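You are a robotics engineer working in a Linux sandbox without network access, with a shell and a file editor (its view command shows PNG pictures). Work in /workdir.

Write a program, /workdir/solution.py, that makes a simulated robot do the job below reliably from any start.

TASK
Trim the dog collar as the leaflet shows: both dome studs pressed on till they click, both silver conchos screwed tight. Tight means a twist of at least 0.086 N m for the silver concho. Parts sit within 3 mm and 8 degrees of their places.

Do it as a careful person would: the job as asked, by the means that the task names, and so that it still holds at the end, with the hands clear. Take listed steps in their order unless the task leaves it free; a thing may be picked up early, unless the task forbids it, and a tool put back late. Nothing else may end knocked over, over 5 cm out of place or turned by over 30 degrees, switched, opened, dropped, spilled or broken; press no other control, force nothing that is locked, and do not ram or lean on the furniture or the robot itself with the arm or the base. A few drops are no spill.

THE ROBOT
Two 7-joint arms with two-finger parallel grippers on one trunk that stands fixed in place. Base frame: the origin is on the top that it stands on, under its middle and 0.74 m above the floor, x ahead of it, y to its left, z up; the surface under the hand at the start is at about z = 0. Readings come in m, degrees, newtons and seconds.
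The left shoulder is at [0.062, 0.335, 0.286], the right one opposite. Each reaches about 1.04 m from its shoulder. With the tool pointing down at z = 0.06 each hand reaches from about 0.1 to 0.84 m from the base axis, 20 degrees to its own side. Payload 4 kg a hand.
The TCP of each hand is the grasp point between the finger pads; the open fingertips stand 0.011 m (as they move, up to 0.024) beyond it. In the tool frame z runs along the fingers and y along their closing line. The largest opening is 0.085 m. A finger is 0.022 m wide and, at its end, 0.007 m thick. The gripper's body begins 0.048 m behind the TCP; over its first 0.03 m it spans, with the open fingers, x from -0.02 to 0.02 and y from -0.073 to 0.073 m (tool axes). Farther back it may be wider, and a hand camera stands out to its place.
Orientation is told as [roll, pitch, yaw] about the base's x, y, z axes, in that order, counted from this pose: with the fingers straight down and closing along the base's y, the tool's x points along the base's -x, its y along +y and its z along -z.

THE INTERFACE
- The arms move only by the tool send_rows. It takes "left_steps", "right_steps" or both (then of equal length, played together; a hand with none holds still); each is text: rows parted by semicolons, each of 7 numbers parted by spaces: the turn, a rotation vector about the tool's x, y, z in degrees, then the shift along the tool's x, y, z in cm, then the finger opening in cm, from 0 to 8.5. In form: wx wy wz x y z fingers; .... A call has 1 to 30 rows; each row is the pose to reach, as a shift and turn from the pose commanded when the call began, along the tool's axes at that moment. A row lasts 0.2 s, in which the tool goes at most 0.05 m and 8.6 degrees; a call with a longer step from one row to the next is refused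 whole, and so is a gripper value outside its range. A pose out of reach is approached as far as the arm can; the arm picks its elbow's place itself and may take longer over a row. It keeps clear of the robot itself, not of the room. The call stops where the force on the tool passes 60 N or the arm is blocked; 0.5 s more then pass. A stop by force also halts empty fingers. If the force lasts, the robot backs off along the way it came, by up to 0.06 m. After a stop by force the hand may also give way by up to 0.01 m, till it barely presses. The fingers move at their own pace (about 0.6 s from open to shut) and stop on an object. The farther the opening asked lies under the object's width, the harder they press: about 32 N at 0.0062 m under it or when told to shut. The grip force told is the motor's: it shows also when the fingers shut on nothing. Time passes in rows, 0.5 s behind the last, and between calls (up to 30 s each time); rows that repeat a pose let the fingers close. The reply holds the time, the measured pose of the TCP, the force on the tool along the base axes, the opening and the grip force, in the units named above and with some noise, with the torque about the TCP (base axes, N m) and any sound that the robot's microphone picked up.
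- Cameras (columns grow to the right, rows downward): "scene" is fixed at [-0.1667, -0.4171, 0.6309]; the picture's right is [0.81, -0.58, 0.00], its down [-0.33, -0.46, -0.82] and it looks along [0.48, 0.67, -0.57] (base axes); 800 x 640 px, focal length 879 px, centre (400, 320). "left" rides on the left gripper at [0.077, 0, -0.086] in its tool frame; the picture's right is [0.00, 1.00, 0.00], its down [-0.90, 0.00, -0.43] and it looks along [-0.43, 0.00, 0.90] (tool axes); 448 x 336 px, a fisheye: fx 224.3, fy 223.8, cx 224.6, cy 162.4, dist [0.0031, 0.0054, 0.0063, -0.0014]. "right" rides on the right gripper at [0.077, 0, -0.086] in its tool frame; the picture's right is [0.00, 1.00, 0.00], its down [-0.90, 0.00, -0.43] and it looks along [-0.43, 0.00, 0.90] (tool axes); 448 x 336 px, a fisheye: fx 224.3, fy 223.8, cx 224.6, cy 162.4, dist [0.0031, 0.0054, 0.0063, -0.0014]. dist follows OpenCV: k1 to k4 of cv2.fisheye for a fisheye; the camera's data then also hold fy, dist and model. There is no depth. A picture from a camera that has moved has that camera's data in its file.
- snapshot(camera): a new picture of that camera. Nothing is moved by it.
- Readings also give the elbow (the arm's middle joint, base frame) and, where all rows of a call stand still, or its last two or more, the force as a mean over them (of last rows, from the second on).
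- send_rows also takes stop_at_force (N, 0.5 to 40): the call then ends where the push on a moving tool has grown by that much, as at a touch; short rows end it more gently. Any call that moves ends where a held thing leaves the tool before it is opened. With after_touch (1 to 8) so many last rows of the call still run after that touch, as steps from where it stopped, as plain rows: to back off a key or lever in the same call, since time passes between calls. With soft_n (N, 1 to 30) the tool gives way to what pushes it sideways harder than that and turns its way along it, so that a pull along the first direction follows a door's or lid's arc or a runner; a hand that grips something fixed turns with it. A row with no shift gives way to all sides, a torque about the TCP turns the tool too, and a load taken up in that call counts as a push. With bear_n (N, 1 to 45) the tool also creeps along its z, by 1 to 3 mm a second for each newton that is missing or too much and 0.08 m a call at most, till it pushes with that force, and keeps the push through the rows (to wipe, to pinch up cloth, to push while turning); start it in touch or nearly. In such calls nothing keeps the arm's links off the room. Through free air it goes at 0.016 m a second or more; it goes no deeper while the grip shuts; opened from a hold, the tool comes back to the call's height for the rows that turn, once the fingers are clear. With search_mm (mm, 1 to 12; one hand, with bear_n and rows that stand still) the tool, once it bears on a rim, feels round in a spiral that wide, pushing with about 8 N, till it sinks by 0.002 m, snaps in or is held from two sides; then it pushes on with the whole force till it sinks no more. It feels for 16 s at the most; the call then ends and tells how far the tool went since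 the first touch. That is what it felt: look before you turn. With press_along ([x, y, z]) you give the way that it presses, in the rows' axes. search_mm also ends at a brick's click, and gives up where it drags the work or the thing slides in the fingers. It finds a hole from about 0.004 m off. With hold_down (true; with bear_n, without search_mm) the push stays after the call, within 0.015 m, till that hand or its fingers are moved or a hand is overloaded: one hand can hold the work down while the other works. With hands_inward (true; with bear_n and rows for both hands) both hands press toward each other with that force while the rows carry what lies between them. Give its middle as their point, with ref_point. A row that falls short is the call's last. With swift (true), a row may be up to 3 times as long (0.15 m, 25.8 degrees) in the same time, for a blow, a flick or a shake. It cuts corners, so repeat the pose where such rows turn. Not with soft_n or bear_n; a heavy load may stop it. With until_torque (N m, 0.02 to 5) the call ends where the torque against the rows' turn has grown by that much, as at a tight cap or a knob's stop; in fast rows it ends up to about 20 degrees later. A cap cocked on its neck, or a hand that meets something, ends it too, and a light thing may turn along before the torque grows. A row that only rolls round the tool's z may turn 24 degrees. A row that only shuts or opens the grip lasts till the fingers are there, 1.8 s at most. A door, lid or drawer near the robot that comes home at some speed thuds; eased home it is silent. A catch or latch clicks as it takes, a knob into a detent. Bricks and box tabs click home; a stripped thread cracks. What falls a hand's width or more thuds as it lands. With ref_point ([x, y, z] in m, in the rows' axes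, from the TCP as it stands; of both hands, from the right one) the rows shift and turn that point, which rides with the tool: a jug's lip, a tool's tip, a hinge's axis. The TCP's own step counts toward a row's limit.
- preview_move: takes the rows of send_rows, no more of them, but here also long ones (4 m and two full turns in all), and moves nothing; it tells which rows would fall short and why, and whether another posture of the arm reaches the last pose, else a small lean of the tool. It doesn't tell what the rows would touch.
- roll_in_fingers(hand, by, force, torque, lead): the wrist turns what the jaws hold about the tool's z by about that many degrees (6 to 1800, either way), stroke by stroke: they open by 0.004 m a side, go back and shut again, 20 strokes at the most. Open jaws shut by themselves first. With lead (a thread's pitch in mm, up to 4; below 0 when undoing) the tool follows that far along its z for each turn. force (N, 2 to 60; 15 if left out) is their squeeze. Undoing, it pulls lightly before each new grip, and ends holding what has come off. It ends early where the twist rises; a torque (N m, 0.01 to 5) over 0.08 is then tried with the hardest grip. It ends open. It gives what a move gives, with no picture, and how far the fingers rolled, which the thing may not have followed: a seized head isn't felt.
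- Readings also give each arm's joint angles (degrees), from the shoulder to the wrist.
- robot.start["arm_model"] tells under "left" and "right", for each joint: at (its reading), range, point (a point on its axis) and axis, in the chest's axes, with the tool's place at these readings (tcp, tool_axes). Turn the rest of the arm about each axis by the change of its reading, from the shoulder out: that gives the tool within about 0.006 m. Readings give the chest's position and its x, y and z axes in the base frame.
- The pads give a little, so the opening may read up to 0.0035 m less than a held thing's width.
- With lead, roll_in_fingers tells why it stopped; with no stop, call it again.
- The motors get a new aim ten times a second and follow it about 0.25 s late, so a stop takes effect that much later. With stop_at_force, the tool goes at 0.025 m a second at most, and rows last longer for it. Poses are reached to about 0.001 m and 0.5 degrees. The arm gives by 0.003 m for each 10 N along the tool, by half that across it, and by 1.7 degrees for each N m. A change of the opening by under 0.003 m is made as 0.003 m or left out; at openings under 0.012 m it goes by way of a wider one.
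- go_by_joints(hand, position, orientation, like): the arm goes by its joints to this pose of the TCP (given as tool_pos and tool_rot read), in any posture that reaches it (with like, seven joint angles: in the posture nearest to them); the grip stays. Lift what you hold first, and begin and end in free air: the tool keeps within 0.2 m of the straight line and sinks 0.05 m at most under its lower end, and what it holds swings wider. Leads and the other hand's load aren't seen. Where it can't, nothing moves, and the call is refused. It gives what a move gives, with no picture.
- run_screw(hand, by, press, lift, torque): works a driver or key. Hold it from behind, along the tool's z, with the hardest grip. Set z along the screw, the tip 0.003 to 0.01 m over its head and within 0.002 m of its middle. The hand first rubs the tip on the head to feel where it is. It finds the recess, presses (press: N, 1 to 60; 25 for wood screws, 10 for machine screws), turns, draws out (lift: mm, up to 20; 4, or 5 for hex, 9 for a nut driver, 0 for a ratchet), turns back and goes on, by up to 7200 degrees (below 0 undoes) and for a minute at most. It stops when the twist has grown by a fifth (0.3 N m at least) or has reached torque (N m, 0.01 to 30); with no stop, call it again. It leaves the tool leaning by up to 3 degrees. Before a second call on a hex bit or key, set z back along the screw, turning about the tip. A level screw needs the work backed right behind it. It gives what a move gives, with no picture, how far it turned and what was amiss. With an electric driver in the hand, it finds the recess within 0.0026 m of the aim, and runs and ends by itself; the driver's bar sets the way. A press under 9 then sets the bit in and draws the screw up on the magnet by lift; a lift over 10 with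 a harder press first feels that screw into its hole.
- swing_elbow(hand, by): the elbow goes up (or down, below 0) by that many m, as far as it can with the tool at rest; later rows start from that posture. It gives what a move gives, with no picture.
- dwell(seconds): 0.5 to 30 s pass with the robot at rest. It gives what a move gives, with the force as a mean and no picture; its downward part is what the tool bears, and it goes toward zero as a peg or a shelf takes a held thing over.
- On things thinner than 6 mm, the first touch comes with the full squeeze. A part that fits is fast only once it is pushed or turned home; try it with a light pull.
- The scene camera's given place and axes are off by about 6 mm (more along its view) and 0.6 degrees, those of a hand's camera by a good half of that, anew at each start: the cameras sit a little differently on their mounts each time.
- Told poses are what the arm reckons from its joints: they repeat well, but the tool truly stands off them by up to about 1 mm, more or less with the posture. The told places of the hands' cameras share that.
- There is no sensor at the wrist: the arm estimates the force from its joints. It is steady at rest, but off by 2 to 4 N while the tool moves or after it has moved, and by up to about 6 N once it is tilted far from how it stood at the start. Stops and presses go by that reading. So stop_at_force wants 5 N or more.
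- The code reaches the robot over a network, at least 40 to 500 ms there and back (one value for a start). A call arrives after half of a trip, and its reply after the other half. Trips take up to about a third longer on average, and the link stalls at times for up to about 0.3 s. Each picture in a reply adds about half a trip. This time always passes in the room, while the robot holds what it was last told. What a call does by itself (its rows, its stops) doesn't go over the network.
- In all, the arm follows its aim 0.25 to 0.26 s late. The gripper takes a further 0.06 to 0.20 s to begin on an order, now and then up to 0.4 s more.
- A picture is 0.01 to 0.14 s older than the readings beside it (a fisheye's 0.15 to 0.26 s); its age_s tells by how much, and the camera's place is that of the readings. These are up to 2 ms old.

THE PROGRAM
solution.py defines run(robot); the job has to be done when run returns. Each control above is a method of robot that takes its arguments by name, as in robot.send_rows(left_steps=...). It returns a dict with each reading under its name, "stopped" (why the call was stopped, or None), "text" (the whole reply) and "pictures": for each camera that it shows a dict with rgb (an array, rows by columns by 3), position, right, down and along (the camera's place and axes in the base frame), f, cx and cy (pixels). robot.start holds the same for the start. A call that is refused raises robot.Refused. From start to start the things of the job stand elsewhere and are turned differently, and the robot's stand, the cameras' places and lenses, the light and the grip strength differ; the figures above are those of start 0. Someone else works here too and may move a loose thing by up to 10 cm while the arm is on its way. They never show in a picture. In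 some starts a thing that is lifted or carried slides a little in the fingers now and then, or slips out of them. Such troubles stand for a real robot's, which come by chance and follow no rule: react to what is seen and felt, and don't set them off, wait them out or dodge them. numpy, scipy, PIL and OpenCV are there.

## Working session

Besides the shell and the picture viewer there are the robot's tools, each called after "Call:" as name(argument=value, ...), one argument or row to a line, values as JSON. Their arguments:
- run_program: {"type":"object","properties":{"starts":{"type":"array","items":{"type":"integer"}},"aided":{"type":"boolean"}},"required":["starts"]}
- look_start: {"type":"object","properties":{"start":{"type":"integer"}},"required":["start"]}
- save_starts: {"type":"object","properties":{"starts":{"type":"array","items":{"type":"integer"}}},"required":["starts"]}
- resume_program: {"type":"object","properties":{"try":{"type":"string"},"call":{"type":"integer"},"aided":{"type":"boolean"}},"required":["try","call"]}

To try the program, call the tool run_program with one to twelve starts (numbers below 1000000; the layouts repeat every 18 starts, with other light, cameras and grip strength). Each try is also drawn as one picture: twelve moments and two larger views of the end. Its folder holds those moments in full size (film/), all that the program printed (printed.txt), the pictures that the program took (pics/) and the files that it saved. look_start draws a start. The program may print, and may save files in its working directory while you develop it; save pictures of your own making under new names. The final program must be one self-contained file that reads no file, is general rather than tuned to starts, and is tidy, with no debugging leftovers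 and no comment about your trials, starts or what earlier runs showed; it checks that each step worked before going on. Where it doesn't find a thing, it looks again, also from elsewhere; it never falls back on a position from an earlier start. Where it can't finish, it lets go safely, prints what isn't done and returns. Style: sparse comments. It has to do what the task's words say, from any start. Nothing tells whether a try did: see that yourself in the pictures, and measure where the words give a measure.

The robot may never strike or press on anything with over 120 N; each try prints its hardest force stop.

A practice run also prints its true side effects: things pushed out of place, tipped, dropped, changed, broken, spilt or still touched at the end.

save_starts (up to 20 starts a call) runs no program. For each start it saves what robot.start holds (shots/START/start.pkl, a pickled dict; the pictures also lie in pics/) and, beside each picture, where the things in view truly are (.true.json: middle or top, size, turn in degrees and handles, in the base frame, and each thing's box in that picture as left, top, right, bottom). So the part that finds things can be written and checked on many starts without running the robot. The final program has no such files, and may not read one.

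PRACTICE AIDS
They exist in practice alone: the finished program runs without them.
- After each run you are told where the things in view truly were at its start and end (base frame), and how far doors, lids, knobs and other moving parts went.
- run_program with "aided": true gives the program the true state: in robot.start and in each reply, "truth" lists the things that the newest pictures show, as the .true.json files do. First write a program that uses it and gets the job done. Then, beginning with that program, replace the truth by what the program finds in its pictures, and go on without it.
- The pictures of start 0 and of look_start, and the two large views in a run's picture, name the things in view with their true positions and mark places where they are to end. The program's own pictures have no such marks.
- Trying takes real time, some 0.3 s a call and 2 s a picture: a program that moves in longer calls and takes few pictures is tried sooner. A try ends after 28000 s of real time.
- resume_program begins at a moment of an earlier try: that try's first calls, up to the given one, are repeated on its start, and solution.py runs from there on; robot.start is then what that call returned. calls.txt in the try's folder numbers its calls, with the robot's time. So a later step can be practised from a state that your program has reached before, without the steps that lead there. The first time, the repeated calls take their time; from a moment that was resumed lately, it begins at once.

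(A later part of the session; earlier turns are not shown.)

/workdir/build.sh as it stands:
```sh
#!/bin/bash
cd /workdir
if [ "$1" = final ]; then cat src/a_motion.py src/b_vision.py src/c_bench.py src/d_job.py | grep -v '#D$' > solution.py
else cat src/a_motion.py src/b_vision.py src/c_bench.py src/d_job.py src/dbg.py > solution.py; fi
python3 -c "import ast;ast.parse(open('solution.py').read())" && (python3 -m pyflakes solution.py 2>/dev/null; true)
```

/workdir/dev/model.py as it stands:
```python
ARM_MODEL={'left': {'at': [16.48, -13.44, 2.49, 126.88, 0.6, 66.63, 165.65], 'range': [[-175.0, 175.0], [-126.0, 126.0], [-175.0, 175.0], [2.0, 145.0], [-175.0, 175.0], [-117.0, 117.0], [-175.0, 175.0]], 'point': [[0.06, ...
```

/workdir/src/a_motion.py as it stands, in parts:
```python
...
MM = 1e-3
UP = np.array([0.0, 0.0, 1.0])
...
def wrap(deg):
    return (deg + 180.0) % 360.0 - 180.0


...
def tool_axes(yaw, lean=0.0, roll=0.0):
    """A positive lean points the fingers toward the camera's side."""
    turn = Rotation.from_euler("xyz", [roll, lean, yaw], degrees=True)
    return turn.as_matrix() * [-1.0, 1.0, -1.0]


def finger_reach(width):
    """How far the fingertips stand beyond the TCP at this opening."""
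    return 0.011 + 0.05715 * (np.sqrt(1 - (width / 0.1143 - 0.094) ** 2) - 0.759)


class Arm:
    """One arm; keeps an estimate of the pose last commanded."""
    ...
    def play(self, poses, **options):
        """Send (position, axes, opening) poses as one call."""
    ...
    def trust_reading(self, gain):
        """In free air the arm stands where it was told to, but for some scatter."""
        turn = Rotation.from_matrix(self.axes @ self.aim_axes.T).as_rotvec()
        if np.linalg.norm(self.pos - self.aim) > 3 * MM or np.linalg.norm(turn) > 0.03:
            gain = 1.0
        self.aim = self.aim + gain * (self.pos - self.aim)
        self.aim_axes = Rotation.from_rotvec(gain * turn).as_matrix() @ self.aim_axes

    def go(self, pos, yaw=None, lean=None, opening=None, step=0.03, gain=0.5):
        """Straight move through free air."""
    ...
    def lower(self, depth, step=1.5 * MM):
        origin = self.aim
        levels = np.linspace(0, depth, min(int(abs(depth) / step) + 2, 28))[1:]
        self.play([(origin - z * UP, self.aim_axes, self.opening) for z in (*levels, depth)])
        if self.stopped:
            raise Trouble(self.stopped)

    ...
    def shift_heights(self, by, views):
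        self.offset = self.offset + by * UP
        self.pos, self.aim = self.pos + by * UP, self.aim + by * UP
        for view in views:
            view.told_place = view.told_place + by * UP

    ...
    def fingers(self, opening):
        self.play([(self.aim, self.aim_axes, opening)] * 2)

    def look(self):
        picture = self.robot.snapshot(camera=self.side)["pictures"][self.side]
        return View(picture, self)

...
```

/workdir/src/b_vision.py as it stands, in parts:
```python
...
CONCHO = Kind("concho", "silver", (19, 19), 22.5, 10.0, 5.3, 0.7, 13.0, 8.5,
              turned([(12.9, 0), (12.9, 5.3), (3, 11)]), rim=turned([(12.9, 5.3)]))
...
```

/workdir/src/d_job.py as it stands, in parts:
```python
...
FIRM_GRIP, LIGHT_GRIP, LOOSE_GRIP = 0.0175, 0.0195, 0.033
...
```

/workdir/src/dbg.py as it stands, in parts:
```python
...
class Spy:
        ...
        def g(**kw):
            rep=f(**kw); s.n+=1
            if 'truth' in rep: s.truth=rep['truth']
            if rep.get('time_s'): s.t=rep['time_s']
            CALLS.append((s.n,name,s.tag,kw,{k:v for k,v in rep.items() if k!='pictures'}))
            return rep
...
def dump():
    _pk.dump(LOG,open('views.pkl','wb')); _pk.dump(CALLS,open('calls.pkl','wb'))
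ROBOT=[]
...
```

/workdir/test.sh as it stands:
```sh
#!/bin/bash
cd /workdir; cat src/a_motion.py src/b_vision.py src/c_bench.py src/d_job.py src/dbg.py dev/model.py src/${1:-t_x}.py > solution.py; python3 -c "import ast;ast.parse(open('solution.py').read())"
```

```bash
cd /workdir && ls runs/008_start13; grep -n -B2 -A4 roll_in runs/008_start13/*.py | cut -c1-220; sed -n 21,45p runs/008_start13/printed.txt | cut -c1-260; for r in 009 010; do grep -v -E "^twist" runs/${r}_start13/printed.txt | cut -c1-200 | head -20; grep -E "^twist" runs/${r}_start13/printed.txt | tail -32 | cut -c1-140; done
```

```text
calls.txt
film
film.png
log.pkl
pics
printed.txt
solution.py
54-    b=B(robot); h='right'; Z=np.array([0,0,1.])
55-    for i in range(8):
56:        r=robot.roll_in_fingers(hand=h,by=360,force=20,torque=0.12,lead=0.7); b.note(r,h,'roll')
57-        b.snap(h,'roll'); b.tru(['concho','dog'])
58-    b.save()
roll t 310.8 [0.2808, 0.0418, 0.0355] [2.1, -0.2, 133.2] F [0.4, 0.0, 0.7] T [0.06, 0.04, -0.11] w 0.0344 0.0 the twist at the wrist rose to the torque asked for
    | fingers rolled: 266.0
    | strokes: 4
    | stopped: the twist at the wrist rose to the torque asked for
   TRUTH [('dog collar', [0.304, 0.11, 0.006], 71.0, 0, [-0.001, 0.013], {}), ('silver concho', [0.426, 0.218, 0.022], 89.0, 0, [0.017, 0.028], {}), ('silver concho', [0.28, 0.042, 0.014], -180.0, 0, [0.008, 0.019], {})]
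roll t 322.8 [0.2807, 0.0421, 0.0354] [2.0, -0.3, 124.8] F [0.2, -1.1, -0.2] T [0.18, -0.12, -0.08] w 0.0344 0.1 the twist at the wrist rose to the torque asked for
    | fingers rolled: 9.0
    | strokes: 2
    | stopped: the twist at the wrist rose to the torque asked for
   TRUTH [('dog collar', [0.314, 0.106, 0.006], 62.0, 0, [-0.001, 0.013], {}), ('silver concho', [0.453, 0.216, 0.022], 84.0, 0, [0.017, 0.028], {}), ('silver concho', [0.28, 0.042, 0.014], 171.0, 0, [0.008, 0.019], {})]
roll t 334.3 [0.2806, 0.0422, 0.0354] [1.8, 0.1, 117.9] F [1.1, -2.1, -0.3] T [0.29, 0.13, -0.13] w 0.0344 0.0 the twist at the wrist rose to the torque asked for
    | fingers rolled: 2.0
    | strokes: 2
    | stopped: the twist at the wrist rose to the torque asked for
   TRUTH [('dog collar', [0.314, 0.107, 0.006], 61.0, 0, [-0.001, 0.013], {}), ('silver concho', [0.454, 0.216, 0.022], 84.0, 0, [0.017, 0.028], {}), ('silver concho', [0.279, 0.043, 0.014], 165.0, 0, [0.008, 0.019], {})]
(77.0, 103.0, 26.0, [0.281, 0.041, 0.014])
move [0.28, 0.0414, 0.0353] [0.1, 0.1, 120.0] F [-0.6, -1.2, 0.0] Tz -0.09 J 73.0 -97.9 (77.0, 103.0, 26.0, [0.281, 0.041, 0.014])  
move [0.2798, 0.0409, 0.0355] [0.0, 0.0, 70.0] F [1.1, -0.4, 1.0] Tz -0.09 J 81.8 -135.4 (77.0, 103.0, 26.0, [0.281, 0.041, 0.014])  
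air [0.2802, 0.0409, 0.0355] [-0.1, 0.0, 65.1] F [0.3, -0.8, 0.8] Tz -0.1 J 82.5 -139.1 (77.0, 103.0, 26.0, [0.281, 0.041, 0.014])  
air [0.2805, 0.0411, 0.0348] [-0.1, 0.0, 60.2] F [2.1, -0.4, 1.5] Tz -0.01 J 83.3 -142.9 (77.0, 103.0, 26.0, [0.281, 0.041, 0.014])  
air [0.2806, 0.0404, 0.0353] [-0.1, -0.1, 55.3] F [1.5, -1.0, 0.2] Tz -0.04 J 84.0 -146.7 (77.0, 103.0, 26.0, [0.281, 0.041, 0.014])  
air [0.2801, 0.0407, 0.0353] [0.0, -0.1, 50.3] F [1.6, -0.3, -0.2] Tz -0.03 J 84.9 -150.7 (77.0, 103.0, 26.0, [0.281, 0.041, 0.014])  
move [0.2801, 0.0406, 0.0357] [-0.1, 0.0, 60.1] F [0.3, -1.1, 0.4] Tz -0.03 J 83.4 -143.1 (77.0, 103.0, 26.0, [0.281, 0.041, 0.014])  
grip [0.2801, 0.0408, 0.0349] [-0.1, 0.0, 60.1] F [-0.1, -1.0, 0.3] Tz -0.06 J 83.4 -143.0 (77.0, 103.0, 26.0, [0.281, 0.041, 0.014])  
run [0.2801, 0.0408, 0.0347] [-0.1, 0.1, 20.2] F [1.6, -0.9, -0.8] Tz -0.01 J 92.0 -171.9 (73.0, 64.0, 351.0, [0.281, 0.041, 0.014])  
run [0.2804, 0.0414, 0.0347] [-0.3, -0.1, 0.7] F [0.2, 0.7, 1.3] Tz -0.08 J 104.0 -175.5 (73.0, 44.0, 331.0, [0.281, 0.041, 0.014])  
run [0.2803, 0.0411, 0.0347] [-0.3, -0.1, 0.6] F [0.4, 0.8, 1.4] Tz -0.06 J 104.0 -175.5 (73.0, 44.0, 331.0, [0.281, 0.041, 0.014])  
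run [0.2803, 0.0411, 0.0347] [-0.3, -0.1, 0.6] F [0.2, 0.8, 1.4] Tz -0.07 J 104.0 -175.5 (73.0, 44.0, 331.0, [0.281, 0.041, 0.014])  
open [0.2803, 0.0411, 0.0357] [-0.3, -0.1, 0.6] F [-0.1, 0.3, 0.7] Tz -0.14 J 104.1 -175.6 (73.0, 44.0, 331.0, [0.281, 0.04, 0.014])  
move [0.28, 0.041, 0.0351] [0.0, 0.2, 100.8] F [-0.7, -0.1, 0.3] Tz -0.09 J 101.7 -78.9 (73.0, 44.0, 331.0, [0.281, 0.04, 0.014])  
move [0.2806, 0.0412, 0.0356] [0.1, 0.1, 160.6] F [0.9, 0.3, 0.2] Tz 0.01 J 98.7 -23.1 (73.0, 44.0, 331.0, [0.281, 0.04, 0.014])  
grip [0.2805, 0.0411, 0.0349] [0.2, 0.1, 160.7] F [0.8, 0.2, 0.6] Tz 0.06 J 98.7 -23.1 (73.0, 44.0, 331.0, [0.281, 0.04, 0.014])  
press [0.2806, 0.0411, 0.0349] [0.2, 0.0, 160.6] F [-1.5, -2.4, 14.5] Tz 0.06 J 98.5 -23.1 (73.0, 44.0, 331.0, [0.281, 0.04, 0.014])  
move [0.2802, 0.0402, 0.0347] [-0.1, 0.0, 3.5] F [1.2, -0.9, 0.5] Tz 0.09 J 103.7 -172.5 (73.0, -111.0, 176.0, [0.28, 0.04, 0.015])  
open [0.2801, 0.0403, 0.0348] [-0.1, 0.0, 3.6] F [1.2, -0.8, 0.5] Tz 0.11 J 103.8 -172.6 (73.0, -111.0, 176.0, [0.28, 0.04, 0.014])  
twist [0.2807, 0.0413, 0.0348] [0.0, 0.3, 150.7] F [-0.8, -2.6, 13.6] Tz -0.11 J 99.3 -32.5 (73.0, 34.0, 321.0, [0.282, 0.041, 0.014])  
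twist [0.2808, 0.0414, 0.0347] [0.0, 0.1, 143.6] F [-0.6, -1.8, 14.2] Tz -0.02 J 99.4 -39.0 (73.0, 27.0, 314.0, [0.282, 0.041, 0.014])  
twist [0.2809, 0.0414, 0.0346] [-0.2, -0.1, 137.0] F [-1.1, -1.8, 14.3] Tz -0.17 J 100.0 -44.5 (73.0, 21.0, 308.0, [0.282, 0.041, 0.014])  
twist [0.2809, 0.0415, 0.0345] [-0.2, 0.2, 129.6] F [-1.1, -1.5, 12.8] Tz 0.03 J 100.5 -51.8 (73.0, 13.0, 300.0, [0.282, 0.041, 0.014])  
twist [0.2812, 0.0415, 0.0343] [-0.1, 0.0, 122.6] F [-0.7, -1.9, 15.0] Tz -0.09 J 100.5 -58.4 (73.0, 7.0, 294.0, [0.282, 0.041, 0.014])  
twist [0.2813, 0.0415, 0.0342] [0.0, -0.1, 115.8] F [0.5, -2.0, 14.1] Tz -0.02 J 100.9 -64.4 (73.0, 0.0, 287.0, [0.282, 0.041, 0.014])  
twist [0.2813, 0.0417, 0.034] [-0.2, 0.2, 108.6] F [-0.7, -2.7, 13.2] Tz 0.03 J 101.3 -71.6 (73.0, -7.0, 280.0, [0.282, 0.041, 0.014])  
twist [0.2815, 0.0417, 0.034] [-0.1, 0.0, 101.6] F [-1.2, -2.0, 15.1] Tz -0.03 J 101.3 -78.2 (73.0, -14.0, 273.0, [0.282, 0.041, 0.014])  
twist [0.2815, 0.0417, 0.0339] [-0.2, -0.2, 94.7] F [0.5, -2.3, 14.5] Tz -0.03 J 101.8 -84.2 (73.0, -21.0, 266.0, [0.282, 0.041, 0.014])  
twist [0.2816, 0.0418, 0.0339] [-0.1, -0.1, 87.6] F [0.9, -0.5, 13.7] Tz -0.03 J 101.9 -91.4 (73.0, -28.0, 259.0, [0.282, 0.041, 0.014])  
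twist [0.2816, 0.0418, 0.0338] [-0.2, -0.2, 80.6] F [2.1, -0.7, 13.7] Tz 0.01 J 102.1 -98.0 (73.0, -35.0, 252.0, [0.282, 0.041, 0.014])  
twist [0.2816, 0.0418, 0.0338] [-0.2, -0.2, 73.3] F [1.2, -2.4, 12.2] Tz -0.18 J 102.5 -104.8 (73.0, -42.0, 245.0, [0.282, 0.041, 0.014])  
twist [0.2816, 0.0417, 0.0338] [-0.3, -0.3, 66.5] F [3.2, -0.7, 10.8] Tz 0.05 J 102.7 -111.4 (73.0, -49.0, 238.0, [0.282, 0.041, 0.014])  
twist [0.2816, 0.0418, 0.0339] [-0.3, -0.2, 59.8] F [2.7, -0.3, 12.6] Tz -0.09 J 102.8 -118.1 (73.0, -55.0, 232.0, [0.282, 0.041, 0.014])  
twist [0.2816, 0.0418, 0.0339] [-0.3, -0.2, 52.5] F [1.1, -2.1, 12.2] Tz -0.02 J 103.1 -125.1 (73.0, -62.0, 225.0, [0.281, 0.041, 0.014])  
twist [0.2815, 0.0418, 0.0339] [-0.3, -0.3, 45.5] F [1.4, 0.3, 11.6] Tz -0.08 J 103.2 -131.9 (73.0, -69.0, 218.0, [0.281, 0.041, 0.014])  
twist [0.2815, 0.0417, 0.0338] [-0.3, -0.3, 38.7] F [0.4, 0.4, 12.1] Tz -0.03 J 103.4 -138.6 (73.0, -76.0, 211.0, [0.281, 0.041, 0.014])  
twist [0.2815, 0.0417, 0.0338] [-0.3, -0.3, 31.5] F [2.2, 0.9, 12.8] Tz -0.08 J 103.6 -145.5 (73.0, -83.0, 204.0, [0.281, 0.041, 0.014])  
twist [0.2815, 0.0416, 0.0337] [-0.2, -0.3, 24.7] F [0.7, 0.0, 12.3] Tz -0.03 J 103.6 -152.0 (73.0, -90.0, 197.0, [0.281, 0.041, 0.014])  
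twist [0.2815, 0.0417, 0.0337] [-0.3, -0.2, 17.7] F [1.8, -1.1, 11.5] Tz -0.04 J 103.6 -159.2 (73.0, -97.0, 190.0, [0.281, 0.041, 0.014])  
twist [0.2815, 0.0417, 0.0336] [-0.3, -0.3, 10.5] F [1.5, -2.3, 11.6] Tz -0.05 J 103.9 -166.0 (73.0, -104.0, 183.0, [0.281, 0.041, 0.014])  
twist [0.2815, 0.0415, 0.0335] [0.1, -0.3, 3.5] F [0.4, -2.5, 12.6] Tz -0.07 J 103.8 -172.5 (73.0, -111.0, 176.0, [0.281, 0.041, 0.014])  
(73.0, -111.0, 176.0, [0.28, 0.04, 0.014])
move 0.0346 160.1 0.0335 F [0.9, -1.2, -0.6] Tz -0.04 J -24.2 (73.0, -111.0, 176.0)  
grip 0.0346 160.0 0.0228 F [0.8, -1.0, -0.7] Tz -0.03 J -24.3 (73.0, -111.0, 176.0)  
press 0.0345 160.0 0.0228 F [-1.8, -4.5, 15.6] Tz 0.0 J -24.2 (73.0, -111.0, 176.0)  
move 0.0341 14.0 0.0224 F [0.6, -0.5, -0.9] Tz -0.04 J -162.4 (72.0, 176.0, 104.0)  
open 0.0342 14.0 0.0332 F [0.6, -0.4, -0.8] Tz -0.07 J -162.4 (72.0, 176.0, 104.0)  
move 0.0347 160.2 0.0332 F [0.6, -1.5, -0.1] Tz -0.09 J -24.5 (72.0, 176.0, 104.0)  
grip 0.0345 160.1 0.022 F [0.6, -1.4, -0.2] Tz -0.02 J -24.5 (72.0, 176.0, 104.0)  
press 0.0345 160.1 0.022 F [-2.9, -4.9, 15.7] Tz -0.05 J -24.5 (72.0, 176.0, 104.0)  
move 0.0339 20.0 0.0228 F [1.0, -1.2, -0.2] Tz -0.06 J -156.6 (72.0, 170.0, 98.0)  
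open 0.0349 20.1 0.0328 F [1.3, -1.5, 0.4] Tz -0.05 J -156.7 (72.0, 171.0, 99.0)  
twist 0.0325 82.4 0.022 F [0.5, -2.7, 11.8] Tz 0.06 J -96.4 (73.0, -173.0, 114.0)  
twist 0.0325 78.7 0.022 F [0.7, -2.2, 11.0] Tz 0.18 J -99.9 (73.0, -176.0, 111.0)  
twist 0.0325 74.4 0.022 F [1.5, -0.4, 11.1] Tz 0.19 J -103.9 (73.0, -179.0, 108.0)  
twist 0.0325 70.6 0.0224 F [-0.1, -1.3, 11.7] Tz 0.18 J -107.4 (72.0, 179.0, 107.0)  
twist 0.0326 66.7 0.0224 F [-0.4, -2.1, 11.7] Tz 0.22 J -111.5 (72.0, 177.0, 105.0)  
twist 0.0326 62.5 0.0228 F [0.7, -1.2, 10.8] Tz 0.25 J -115.7 (72.0, 177.0, 105.0)  
twist 0.0326 58.6 0.0228 F [0.4, -2.2, 11.3] Tz 0.2 J -119.2 (72.0, 177.0, 105.0)  
twist 0.0326 54.6 0.0228 F [0.3, -1.8, 11.1] Tz 0.16 J -122.9 (72.0, 177.0, 105.0)  
twist 0.0326 50.3 0.0228 F [0.5, -1.6, 10.7] Tz 0.03 J -127.3 (72.0, 176.0, 104.0)  
twist 0.0326 46.1 0.0224 F [0.7, -1.8, 11.4] Tz -0.02 J -131.3 (72.0, 176.0, 104.0)  
twist 0.0326 42.4 0.022 F [1.5, -0.9, 9.8] Tz 0.07 J -134.9 (72.0, 176.0, 104.0)  
twist 0.0326 38.5 0.0224 F [1.2, -0.6, 10.8] Tz 0.27 J -138.5 (72.0, 176.0, 104.0)  
twist 0.0326 34.6 0.0224 F [1.2, -1.7, 11.4] Tz 0.27 J -142.3 (72.0, 176.0, 104.0)  
twist 0.0326 30.6 0.0228 F [1.3, 0.0, 10.4] Tz 0.26 J -146.3 (72.0, 176.0, 104.0)  
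twist 0.0326 26.6 0.0228 F [0.8, -0.6, 10.5] Tz 0.24 J -150.2 (72.0, 176.0, 104.0)  
twist 0.0326 22.4 0.0228 F [2.6, 1.5, 10.7] Tz 0.04 J -154.3 (72.0, 176.0, 104.0)  
twist 0.0326 18.4 0.0224 F [1.1, 0.0, 11.4] Tz 0.1 J -157.9 (72.0, 176.0, 104.0)  
twist 0.0326 14.2 0.0224 F [0.2, -2.5, 10.5] Tz 0.01 J -162.2 (72.0, 176.0, 104.0)  
twist 0.0328 150.5 0.0228 F [-1.3, -4.3, 12.2] Tz 0.22 J -32.8 (72.0, 176.0, 104.0)  
twist 0.0327 140.5 0.0228 F [-1.0, -4.2, 12.2] Tz 0.13 J -41.9 (72.0, 175.0, 103.0)  
twist 0.0327 130.4 0.022 F [1.3, -5.4, 12.4] Tz 0.13 J -51.0 (72.0, 175.0, 103.0)  
twist 0.0327 120.7 0.0224 F [-1.0, -3.7, 12.5] Tz 0.3 J -60.3 (72.0, 173.0, 101.0)  
twist 0.0325 110.6 0.0228 F [-2.0, -2.6, 11.8] Tz 0.06 J -69.5 (72.0, 172.0, 100.0)  
twist 0.0325 100.3 0.0224 F [0.0, -4.1, 12.0] Tz 0.12 J -79.4 (72.0, 172.0, 100.0)  
twist 0.0326 90.9 0.0224 F [-2.5, -2.6, 11.9] Tz 0.3 J -88.5 (72.0, 172.0, 100.0)  
twist 0.0326 80.4 0.0228 F [-2.3, -3.3, 11.2] Tz 0.11 J -98.3 (72.0, 172.0, 100.0)  
twist 0.0327 70.1 0.0224 F [-0.8, -2.2, 11.0] Tz 0.1 J -108.1 (72.0, 172.0, 100.0)  
twist 0.0327 60.7 0.0224 F [-0.7, -1.0, 10.2] Tz 0.29 J -117.1 (72.0, 172.0, 100.0)  
twist 0.0327 50.6 0.0228 F [0.8, 1.2, 11.1] Tz 0.19 J -127.0 (72.0, 172.0, 100.0)  
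twist 0.0327 40.4 0.0224 F [-1.0, -1.6, 11.1] Tz -0.03 J -136.8 (72.0, 172.0, 100.0)  
twist 0.0327 30.7 0.0224 F [2.4, -0.3, 11.4] Tz 0.28 J -146.3 (72.0, 171.0, 99.0)  
twist 0.0327 20.4 0.0228 F [0.8, 0.4, 10.1] Tz 0.18 J -156.2 (72.0, 171.0, 99.0)  
```

```bash
cd /workdir && sed -n 349,353p runs/028_start7/calls.txt; cat > src/t_twist.py <<'E'

def run(robot):
    robot = Spy(robot); ROBOT.append(robot)
    robot.start=dict(robot.start); robot.start['arm_model']=ARM_MODEL
    arm = Arm(robot, "right"); arm.shift_heights(0.43e-3,[])
    place=np.array([0.2320,0.1849,(CONCHO.seat+1.4)*MM+finger_reach(CONCHO.width*MM)])
    arm.fingers(LOOSE_GRIP); arm.go(place)
    arm.look()
    def T(name): 
        t=min([t for t in robot.truth if t['name'].endswith(name)],key=lambda t:np.linalg.norm(np.array(t['centre'][:2])-place[:2]))
        return t['yaw']
    def stroke(yaw,turn,squeeze,bear):
        down=place-bear*UP
        arc = lambda a, b: [tool_axes(c) for c in np.linspace(a, b, int(abs(a - b) / 22) + 2)]
        arm.play([(place, axes, LOOSE_GRIP) for axes in arc(yaw + wrap(arm.yaw - yaw), yaw) + [tool_axes(yaw)]]
                 + [(pos, tool_axes(yaw), squeeze) for pos in (place, place, down, down)])
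        b=arm.torque[2]; out=[]; g=[]; F=[]
        for k in range(3):
            arm.play([(down, axes, squeeze) for axes in arc(yaw-k*turn, yaw - (k+1)*turn)[1:]])
            out.append(arm.torque[2]); g.append(arm.grip); F.append(arm.force[2])
        tips=arm.tips()
        arm.fingers(LOOSE_GRIP)
        return b,np.mean(out),np.mean(g),np.mean(F),tips*1e3
    rng=np.random.default_rng(0)
    for name,sq,bear in (('air',.028,0),('rosette',.026,4.5*MM),('17.5',.0175,4.5*MM),('16.3',.0163,4.5*MM),('shut',0,4.5*MM),('rosette',.026,4.5*MM),('air',.028,0)):
        R=[];Y=[]
        for i in range(10):
            R.append(stroke(-48-rng.uniform(0,60),rng.uniform(14,20),sq,bear)); Y.append(T('concho'))
        R=np.array(R); print(name,'before %.3f during %.3f (sd %.3f) g %.1f F %.1f tips %.1f'%(R[:,0].mean(),R[:,1].mean(),R[:,1].std(),*R[:,2:].mean(0)),Y,T('rosette'),T('collar'),arm.heard)
    dump()
E
./test.sh t_twist
```

```text
349 589.4 s send_rows
350 591.4 s send_rows
351 593.0 s send_rows
352 596.9 s send_rows
353 598.4 s send_rows
```

Call:
resume_program(
  try="028_start7",
  call=351,
  aided=true,
)

```text
start 7: the program ran to its end; ended at 1086 s after 353 calls; force stops 0; side effects: none; picture: runs/035_start7/film.png
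truly, at the start (base frame, m): dog collar middle [0.238, 0.106, 0.006], turned 98.0 degrees; brass plate middle [0.347, 0.17, 0.018], turned -93.0 degrees; leather rosette middle [0.357, 0.365, 0.019], turned -93.0 degrees; leather rosette middle [0.341, 0.037, 0.019], turned -93.0 degrees; silver concho middle [0.353, 0.3, 0.022], turned 87.0 degrees; dome stud middle [0.351, 0.247, 0.022], turned 87.0 degrees; silver concho middle [0.338, -0.025, 0.022], turned 87.0 degrees; dome stud middle [0.343, 0.093, 0.022], turned 87.0 degrees; collar leaflet middle [0.594, -0.012, 0.133], turned -89.0 degrees; peg board middle [0.347, 0.172, 0.01], turned -93.0 degrees
truly, at the end (base frame, m): dog collar middle [0.214, 0.127, 0.006], turned 64.0 degrees; brass plate middle [0.216, 0.131, 0.006], turned 64.0 degrees; leather rosette middle [0.249, 0.199, 0.006], turned -134.0 degrees; leather rosette middle [0.183, 0.062, 0.007], turned -116.0 degrees; silver concho middle [0.249, 0.199, 0.014], turned 117.0 degrees; dome stud middle [0.228, 0.155, 0.013], turned 83.0 degrees; silver concho middle [0.338, -0.025, 0.022], turned 87.0 degrees; dome stud middle [0.204, 0.106, 0.013], turned 63.0 degrees; peg board middle [0.348, 0.172, 0.01], turned -93.0 degrees; collar leaflet middle [0.594, -0.012, 0.133], turned -89.0 degrees; leather ring middle [0.26, -0.24, 0.006], turned -90.0 degrees; leather ring middle [0.33, -0.24, 0.006], turned -90.0 degrees
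air before -0.036 during 0.019 (sd 0.045) g 0.1 F 0.4 tips 8.4 [-152.0, -152.0, -152.0, -152.0, -153.0, -152.0, -152.0, -152.0, -152.0, -151.0] -84.0 97.0 []
rosette before 0.063 during 0.075 (sd 0.060) g 0.7 F 8.2 tips 8.3 [-151.0, -153.0, -154.0, -156.0, -155.0, -155.0, -155.0, -156.0, -158.0, -159.0] -98.0 97.0 []
17.5 before 0.039 during 0.122 (sd 0.040) g 19.1 F 8.7 tips 8.4 [-172.0, -179.0, 175.0, 172.0, 172.0, 172.0, 173.0, 172.0, 172.0, 172.0] -98.0 97.0 []
16.3 before 0.027 during 0.136 (sd 0.063) g 19.7 F 8.3 tips 8.4 [172.0, 172.0, 172.0, 172.0, 172.0, 172.0, 172.0, 172.0, 172.0, 172.0] -98.0 98.0 []
shut before 0.030 during 0.200 (sd 0.060) g 33.7 F 8.3 tips 8.3 [172.0, 172.0, 172.0, 166.0, 163.0, 158.0, 155.0, 151.0, 148.0, 145.0] -101.0 94.0 []
rosette before 0.039 during 0.081 (sd 0.043) g 0.8 F 8.5 tips 8.2 [145.0, 145.0, 145.0, 145.0, 146.0, 146.0, 146.0, 146.0, 146.0, 146.0] -104.0 94.0 []
air before 0.029 during 0.028 (sd 0.043) g 0.1 F -0.1 tips 8.3 [146.0, 145.0, 147.0, 145.0, 147.0, 145.0, 145.0, 146.0, 120.0, 117.0] -134.0 64.0 []
```

```bash
cd /workdir && cat > src/t_twist.py <<'E'

def run(robot):
    robot = Spy(robot); ROBOT.append(robot)
    robot.start=dict(robot.start); robot.start['arm_model']=ARM_MODEL
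    arm = Arm(robot, "right"); arm.shift_heights(0.43e-3,[])
    place=np.array([0.2320,0.1849,(CONCHO.seat+1.4)*MM+finger_reach(CONCHO.width*MM)])
    arm.fingers(LOOSE_GRIP); arm.lower(-.012); arm.trust_reading(1.0); arm.go(place+.008*UP,gain=1.0); arm.go(place+.008*UP)
    arm.look()
    def T(name): 
        t=min([t for t in robot.truth if t['name'].endswith(name)],key=lambda t:np.linalg.norm(np.array(t['centre'][:2])-place[:2]))
        return t['yaw']
    def stroke(yaw,turn,squeeze,bear,limit,step,up=0):
        top=place+up*UP; down=top-bear*UP
        arc = lambda a, b, s=22: [tool_axes(c) for c in np.linspace(a, b, int(abs(a - b) / s) + 2)]
        arm.play([(top, axes, LOOSE_GRIP) for axes in arc(yaw + wrap(arm.yaw - yaw), yaw) + [tool_axes(yaw)]]
                 + [(pos, tool_axes(yaw), squeeze) for pos in (top, top, down, down)])
        arm.play([(down, axes, squeeze) for axes in arc(yaw, yaw - turn, step)[1:]], until_torque=limit)
        out=int(wrap(yaw-arm.yaw)) if arm.stopped else '-'
        arm.fingers(LOOSE_GRIP)
        return out
    rng=np.random.default_rng(0)
    for step in (4,20):
      for limit in (.05,.1,.15,.2,.3):
        print('air',step,limit,[stroke(-48-rng.uniform(0,50),60,.0,0,limit,step,.014) for i in range(5)])
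    arm.go(place+.014*UP,opening=LOOSE_GRIP); arm.go(place)
    for limit in (.1,.15,.2):
        print('rosette',limit,[stroke(-48-rng.uniform(0,50),60,.028,4.5*MM,limit,4) for i in range(4)],T('concho'),T('collar'))
    for limit in (.1,.15,.2,.3,.4):
        print('firm',limit,[(stroke(-48-rng.uniform(0,50),60,.0175,4.5*MM,limit,4),int(wrap(T('collar')-T('concho')+111))) for i in range(4)],T('collar'))
    for limit in (.2,.3,.4,.5):
        print('shut',limit,[(stroke(-48-rng.uniform(0,50),60,.0,4.5*MM,limit,4),int(wrap(T('collar')-T('concho')+111))) for i in range(4)],T('collar'),arm.heard)
    dump()
E
./test.sh t_twist
```

```text
(no output)
```

Call:
resume_program(
  try="028_start7",
  call=351,
  aided=true,
)

```text
start 7: the program ran to its end; ended at 1308 s after 301 calls; force stops 0; side effects: none; picture: runs/036_start7/film.png
truly, at the start (base frame, m): dog collar middle [0.238, 0.106, 0.006], turned 98.0 degrees; brass plate middle [0.347, 0.17, 0.018], turned -93.0 degrees; leather rosette middle [0.357, 0.365, 0.019], turned -93.0 degrees; leather rosette middle [0.341, 0.037, 0.019], turned -93.0 degrees; silver concho middle [0.353, 0.3, 0.022], turned 87.0 degrees; dome stud middle [0.351, 0.247, 0.022], turned 87.0 degrees; silver concho middle [0.338, -0.025, 0.022], turned 87.0 degrees; dome stud middle [0.343, 0.093, 0.022], turned 87.0 degrees; collar leaflet middle [0.594, -0.012, 0.133], turned -89.0 degrees; peg board middle [0.347, 0.172, 0.01], turned -93.0 degrees
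truly, at the end (base frame, m): dog collar middle [0.24, 0.107, 0.006], turned 96.0 degrees; brass plate middle [0.24, 0.111, 0.006], turned 96.0 degrees; leather rosette middle [0.232, 0.186, 0.006], turned -99.0 degrees; leather rosette middle [0.247, 0.035, 0.007], turned -85.0 degrees; silver concho middle [0.232, 0.186, 0.014], turned 166.0 degrees; silver concho middle [0.339, -0.025, 0.022], turned 87.0 degrees; peg board middle [0.349, 0.172, 0.01], turned -93.0 degrees; collar leaflet middle [0.594, -0.012, 0.133], turned -89.0 degrees; leather ring middle [0.26, -0.24, 0.006], turned -90.0 degrees; leather ring middle [0.33, -0.24, 0.006], turned -90.0 degrees
air 4 0.05 [2, 16, 16, 19, 0]
air 4 0.1 [2, 7, 16, 3, '-']
air 4 0.15 ['-', 23, '-', '-', '-']
air 4 0.2 [21, '-', '-', 38, '-']
air 4 0.3 ['-', '-', '-', '-', '-']
air 20 0.05 ['-', 4, 34, 59, 15]
air 20 0.1 ['-', 10, 3, '-', '-']
air 20 0.15 ['-', 34, 49, 19, '-']
air 20 0.2 [6, '-', '-', '-', '-']
air 20 0.3 ['-', '-', '-', '-', '-']
rosette 0.1 ['-', 44, 1, '-'] -151.0 97.0
rosette 0.15 ['-', 12, '-', '-'] -152.0 97.0
rosette 0.2 ['-', '-', '-', '-'] -158.0 97.0
firm 0.1 [(1, 6), (45, 14), (1, 14), (6, 14)] 99.0
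firm 0.15 [(5, 14), (34, 17), (3, 16), (5, 16)] 101.0
firm 0.2 [(11, 17), ('-', 21), (28, 22), (42, 23)] 101.0
firm 0.3 [('-', 26), ('-', 27), (54, 29), ('-', 31)] 101.0
firm 0.4 [('-', 35), ('-', 36), (55, 36), (48, 36)] 103.0
shut 0.2 [(6, 36), (1, 36), (8, 36), (7, 36)] 104.0 []
shut 0.3 [(58, 37), ('-', 37), (35, 38), (1, 38)] 101.0 []
shut 0.4 [(19, 38), (52, 39), (11, 39), (28, 38)] 97.0 []
shut 0.5 [(58, 40), (58, 40), (39, 41), (28, 41)] 96.0 []
```

```bash
cd /workdir && ./build.sh
```

```text
(no output)
```

Call:
run_program(
  starts=[14,15,17,11,12],
  aided=true,
)

```text
start 14: the program ran to its end; ended at 3 s after 1 calls; force stops 0; side effects: none; picture: runs/037_start14/film.png
truly, at the start (base frame, m): dog collar middle [0.291, 0.026, 0.006], turned -82.0 degrees; brass plate middle [0.409, 0.089, 0.018], turned -87.0 degrees; leather rosette middle [0.398, 0.283, 0.019], turned -87.0 degrees; leather rosette middle [0.416, -0.044, 0.019], turned -87.0 degrees; silver concho middle [0.402, 0.219, 0.022], turned 93.0 degrees; dome stud middle [0.405, 0.166, 0.022], turned 93.0 degrees; silver concho middle [0.42, -0.106, 0.022], turned 93.0 degrees; dome stud middle [0.413, 0.012, 0.022], turned 93.0 degrees; peg board middle [0.409, 0.091, 0.01], turned -87.0 degrees; collar leaflet middle [0.582, 0.145, 0.133], turned -95.0 degrees; maul head middle [0.42, -0.295, 0.031], turned -90.0 degrees; leather ring middle [0.33, -0.24, 0.006], turned -90.0 degrees; leather ring middle [0.26, -0.24, 0.006], turned -90.0 degrees; leather ring middle [0.33, -0.31, 0.006], turned -90.0 degrees; leather ring middle [0.26, -0.31, 0.006], turned -90.0 degrees; maul leaflet middle [0.619, -0.45, 0.133], turned -90.0 degrees
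truly, at the end (base frame, m): dog collar middle [0.291, 0.026, 0.006], turned -82.0 degrees; brass plate middle [0.409, 0.089, 0.018], turned -87.0 degrees; leather rosette middle [0.398, 0.283, 0.019], turned -87.0 degrees; leather rosette middle [0.416, -0.044, 0.019], turned -87.0 degrees; silver concho middle [0.402, 0.219, 0.022], turned 93.0 degrees; dome stud middle [0.405, 0.166, 0.022], turned 93.0 degrees; silver concho middle [0.42, -0.106, 0.022], turned 93.0 degrees; dome stud middle [0.413, 0.012, 0.022], turned 93.0 degrees; peg board middle [0.409, 0.091, 0.01], turned -87.0 degrees; collar leaflet middle [0.582, 0.145, 0.133], turned -95.0 degrees; maul head middle [0.42, -0.295, 0.031], turned -90.0 degrees; leather ring middle [0.33, -0.24, 0.006], turned -90.0 degrees; leather ring middle [0.26, -0.24, 0.006], turned -90.0 degrees; leather ring middle [0.33, -0.31, 0.006], turned -90.0 degrees; leather ring middle [0.26, -0.31, 0.006], turned -90.0 degrees; maul leaflet middle [0.619, -0.45, 0.133], turned -90.0 degrees
Stopped: the left arm fell short (out of reach)
Not done: plate, stud, stud, rosette, rosette, concho, concho

start 15: the program ran to its end; ended at 1163 s after 560 calls; force stops 0; side effects: none; picture: runs/037_start15/film.png
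truly, at the start (base frame, m): dog collar middle [0.264, 0.201, 0.006], turned 92.0 degrees; brass plate middle [0.371, 0.099, 0.018], turned -97.0 degrees; leather rosette middle [0.394, 0.293, 0.019], turned -97.0 degrees; leather rosette middle [0.355, -0.033, 0.019], turned -97.0 degrees; silver concho middle [0.386, 0.228, 0.022], turned 83.0 degrees; dome stud middle [0.38, 0.176, 0.022], turned 83.0 degrees; silver concho middle [0.348, -0.095, 0.022], turned 83.0 degrees; dome stud middle [0.362, 0.023, 0.022], turned 83.0 degrees; peg board middle [0.371, 0.102, 0.01], turned -97.0 degrees; collar leaflet middle [0.587, 0.189, 0.133], turned -95.0 degrees; leather ring middle [0.33, -0.24, 0.006], turned -90.0 degrees; leather ring middle [0.26, -0.24, 0.006], turned -90.0 degrees; maul head middle [0.42, -0.295, 0.031], turned -90.0 degrees
truly, at the end (base frame, m): dog collar middle [0.272, 0.203, 0.006], turned 88.0 degrees; brass plate middle [0.272, 0.207, 0.006], turned 88.0 degrees; leather rosette middle [0.274, 0.282, 0.006], turned -92.0 degrees; leather rosette middle [0.269, 0.13, 0.006], turned -92.0 degrees; silver concho middle [0.274, 0.283, 0.014], turned 165.0 degrees; dome stud middle [0.273, 0.234, 0.013], turned 88.0 degrees; silver concho middle [0.269, 0.131, 0.014], turned 161.0 degrees; dome stud middle [0.271, 0.18, 0.013], turned 88.0 degrees; peg board middle [0.371, 0.102, 0.01], turned -97.0 degrees; collar leaflet middle [0.587, 0.189, 0.133], turned -95.0 degrees; leather ring middle [0.26, -0.24, 0.006], turned -90.0 degrees; leather ring middle [0.33, -0.24, 0.006], turned -90.0 degrees
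Looking again: the right arm fell short (stopped in row 6 (right hand): the held thing left the tool; the commanded pose is now the measured one)
Looking again: stopped in row 5 (right hand): the held thing left the tool; the commanded pose is now the measured one
The collar is trimmed.

start 17: the program ran to its end; ended at 751 s after 407 calls; force stops 0; side effects: none; picture: runs/037_start17/film.png
truly, at the start (base frame, m): dog collar middle [0.247, 0.101, 0.006], turned -106.0 degrees; brass plate middle [0.383, 0.031, 0.018], turned -92.0 degrees; leather rosette middle [0.39, 0.226, 0.019], turned -92.0 degrees; leather rosette middle [0.378, -0.102, 0.019], turned -92.0 degrees; silver concho middle [0.387, 0.161, 0.022], turned 88.0 degrees; dome stud middle [0.386, 0.108, 0.022], turned 88.0 degrees; silver concho middle [0.376, -0.164, 0.022], turned 88.0 degrees; dome stud middle [0.38, -0.046, 0.022], turned 88.0 degrees; collar leaflet middle [0.578, 0.029, 0.133], turned -86.0 degrees; peg board middle [0.383, 0.034, 0.01], turned -92.0 degrees; maul head middle [0.42, -0.295, 0.031], turned -90.0 degrees; leather ring middle [0.33, -0.24, 0.006], turned -90.0 degrees; leather ring middle [0.26, -0.24, 0.006], turned -90.0 degrees; leather ring middle [0.33, -0.31, 0.006], turned -90.0 degrees; leather ring middle [0.26, -0.31, 0.006], turned -90.0 degrees
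truly, at the end (base frame, m): dog collar middle [0.244, 0.104, 0.006], turned -108.0 degrees; brass plate middle [0.244, 0.101, 0.006], turned -107.0 degrees; leather rosette middle [0.266, 0.174, 0.006], turned -108.0 degrees; leather rosette middle [0.221, 0.029, 0.006], turned -108.0 degrees; silver concho middle [0.266, 0.173, 0.014], turned 159.0 degrees; dome stud middle [0.252, 0.127, 0.013], turned 72.0 degrees; silver concho middle [0.221, 0.029, 0.014], turned 150.0 degrees; dome stud middle [0.235, 0.075, 0.013], turned 72.0 degrees; peg board middle [0.383, 0.034, 0.01], turned -92.0 degrees; collar leaflet middle [0.578, 0.029, 0.133], turned -86.0 degrees
The collar is trimmed.

start 11: the program ran to its end; ended at 883 s after 437 calls; force stops 0; side effects: none; picture: runs/037_start11/film.png
truly, at the start (base frame, m): dog collar middle [0.289, 0.07, 0.006], turned 79.0 degrees; brass plate middle [0.408, 0.054, 0.018], turned -90.0 degrees; leather rosette middle [0.407, 0.249, 0.019], turned -90.0 degrees; leather rosette middle [0.408, -0.079, 0.019], turned -90.0 degrees; silver concho middle [0.408, 0.184, 0.022], turned 90.0 degrees; dome stud middle [0.408, 0.131, 0.022], turned 90.0 degrees; silver concho middle [0.408, -0.141, 0.022], turned 90.0 degrees; dome stud middle [0.408, -0.023, 0.022], turned 90.0 degrees; collar leaflet middle [0.585, 0.145, 0.133], turned -82.0 degrees; maul head middle [0.42, -0.295, 0.031], turned -90.0 degrees; peg board middle [0.408, 0.056, 0.01], turned -90.0 degrees; leather ring middle [0.33, -0.24, 0.006], turned -90.0 degrees; leather ring middle [0.26, -0.24, 0.006], turned -90.0 degrees; leather ring middle [0.33, -0.31, 0.006], turned -90.0 degrees; leather ring middle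 [0.26, -0.31, 0.006], turned -90.0 degrees; maul leaflet middle [0.619, -0.45, 0.133], turned -90.0 degrees
truly, at the end (base frame, m): dog collar middle [0.296, 0.071, 0.006], turned 76.0 degrees; brass plate middle [0.297, 0.075, 0.006], turned 76.0 degrees; leather rosette middle [0.315, 0.148, 0.006], turned -100.0 degrees; leather rosette middle [0.278, 0.0, 0.006], turned -101.0 degrees; silver concho middle [0.315, 0.148, 0.014], turned 152.0 degrees; dome stud middle [0.303, 0.101, 0.013], turned 76.0 degrees; silver concho middle [0.279, 0.001, 0.014], turned 155.0 degrees; dome stud middle [0.29, 0.048, 0.013], turned 76.0 degrees; peg board middle [0.409, 0.056, 0.01], turned -90.0 degrees; leather ring middle [0.26, -0.24, 0.006], turned -90.0 degrees; leather ring middle [0.33, -0.24, 0.006], turned -90.0 degrees; collar leaflet middle [0.585, 0.145, 0.133], turned -82.0 degrees; maul head middle [0.42, -0.295, 0.031], turned -90.0 degrees; leather ring middle [0.33, -0.31, 0.006], turned -90.0 degrees
The collar is trimmed.

start 12: the program ran to its end; ended at 774 s after 400 calls; force stops 0; side effects: none; picture: runs/037_start12/film.png
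truly, at the start (base frame, m): dog collar middle [0.19, 0.097, 0.006], turned -79.0 degrees; brass plate middle [0.332, 0.11, 0.018], turned -93.0 degrees; leather rosette middle [0.341, 0.305, 0.019], turned -93.0 degrees; leather rosette middle [0.325, -0.023, 0.019], turned -93.0 degrees; silver concho middle [0.338, 0.24, 0.022], turned 87.0 degrees; dome stud middle [0.336, 0.187, 0.022], turned 87.0 degrees; silver concho middle [0.322, -0.085, 0.022], turned 87.0 degrees; dome stud middle [0.328, 0.033, 0.022], turned 87.0 degrees; collar leaflet middle [0.501, -0.006, 0.133], turned -94.0 degrees; peg board middle [0.332, 0.113, 0.01], turned -93.0 degrees; maul head middle [0.32, -0.295, 0.031], turned -90.0 degrees; leather ring middle [0.23, -0.24, 0.006], turned -90.0 degrees
truly, at the end (base frame, m): dog collar middle [0.187, 0.098, 0.006], turned -81.0 degrees; brass plate middle [0.187, 0.095, 0.006], turned -81.0 degrees; leather rosette middle [0.176, 0.17, 0.006], turned -82.0 degrees; leather rosette middle [0.199, 0.019, 0.006], turned -85.0 degrees; silver concho middle [0.176, 0.17, 0.014], turned -172.0 degrees; dome stud middle [0.183, 0.122, 0.013], turned 98.0 degrees; silver concho middle [0.199, 0.02, 0.014], turned -175.0 degrees; dome stud middle [0.191, 0.068, 0.013], turned 119.0 degrees; peg board middle [0.332, 0.113, 0.01], turned -93.0 degrees; collar leaflet middle [0.501, -0.006, 0.133], turned -94.0 degrees
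The collar is trimmed.
```

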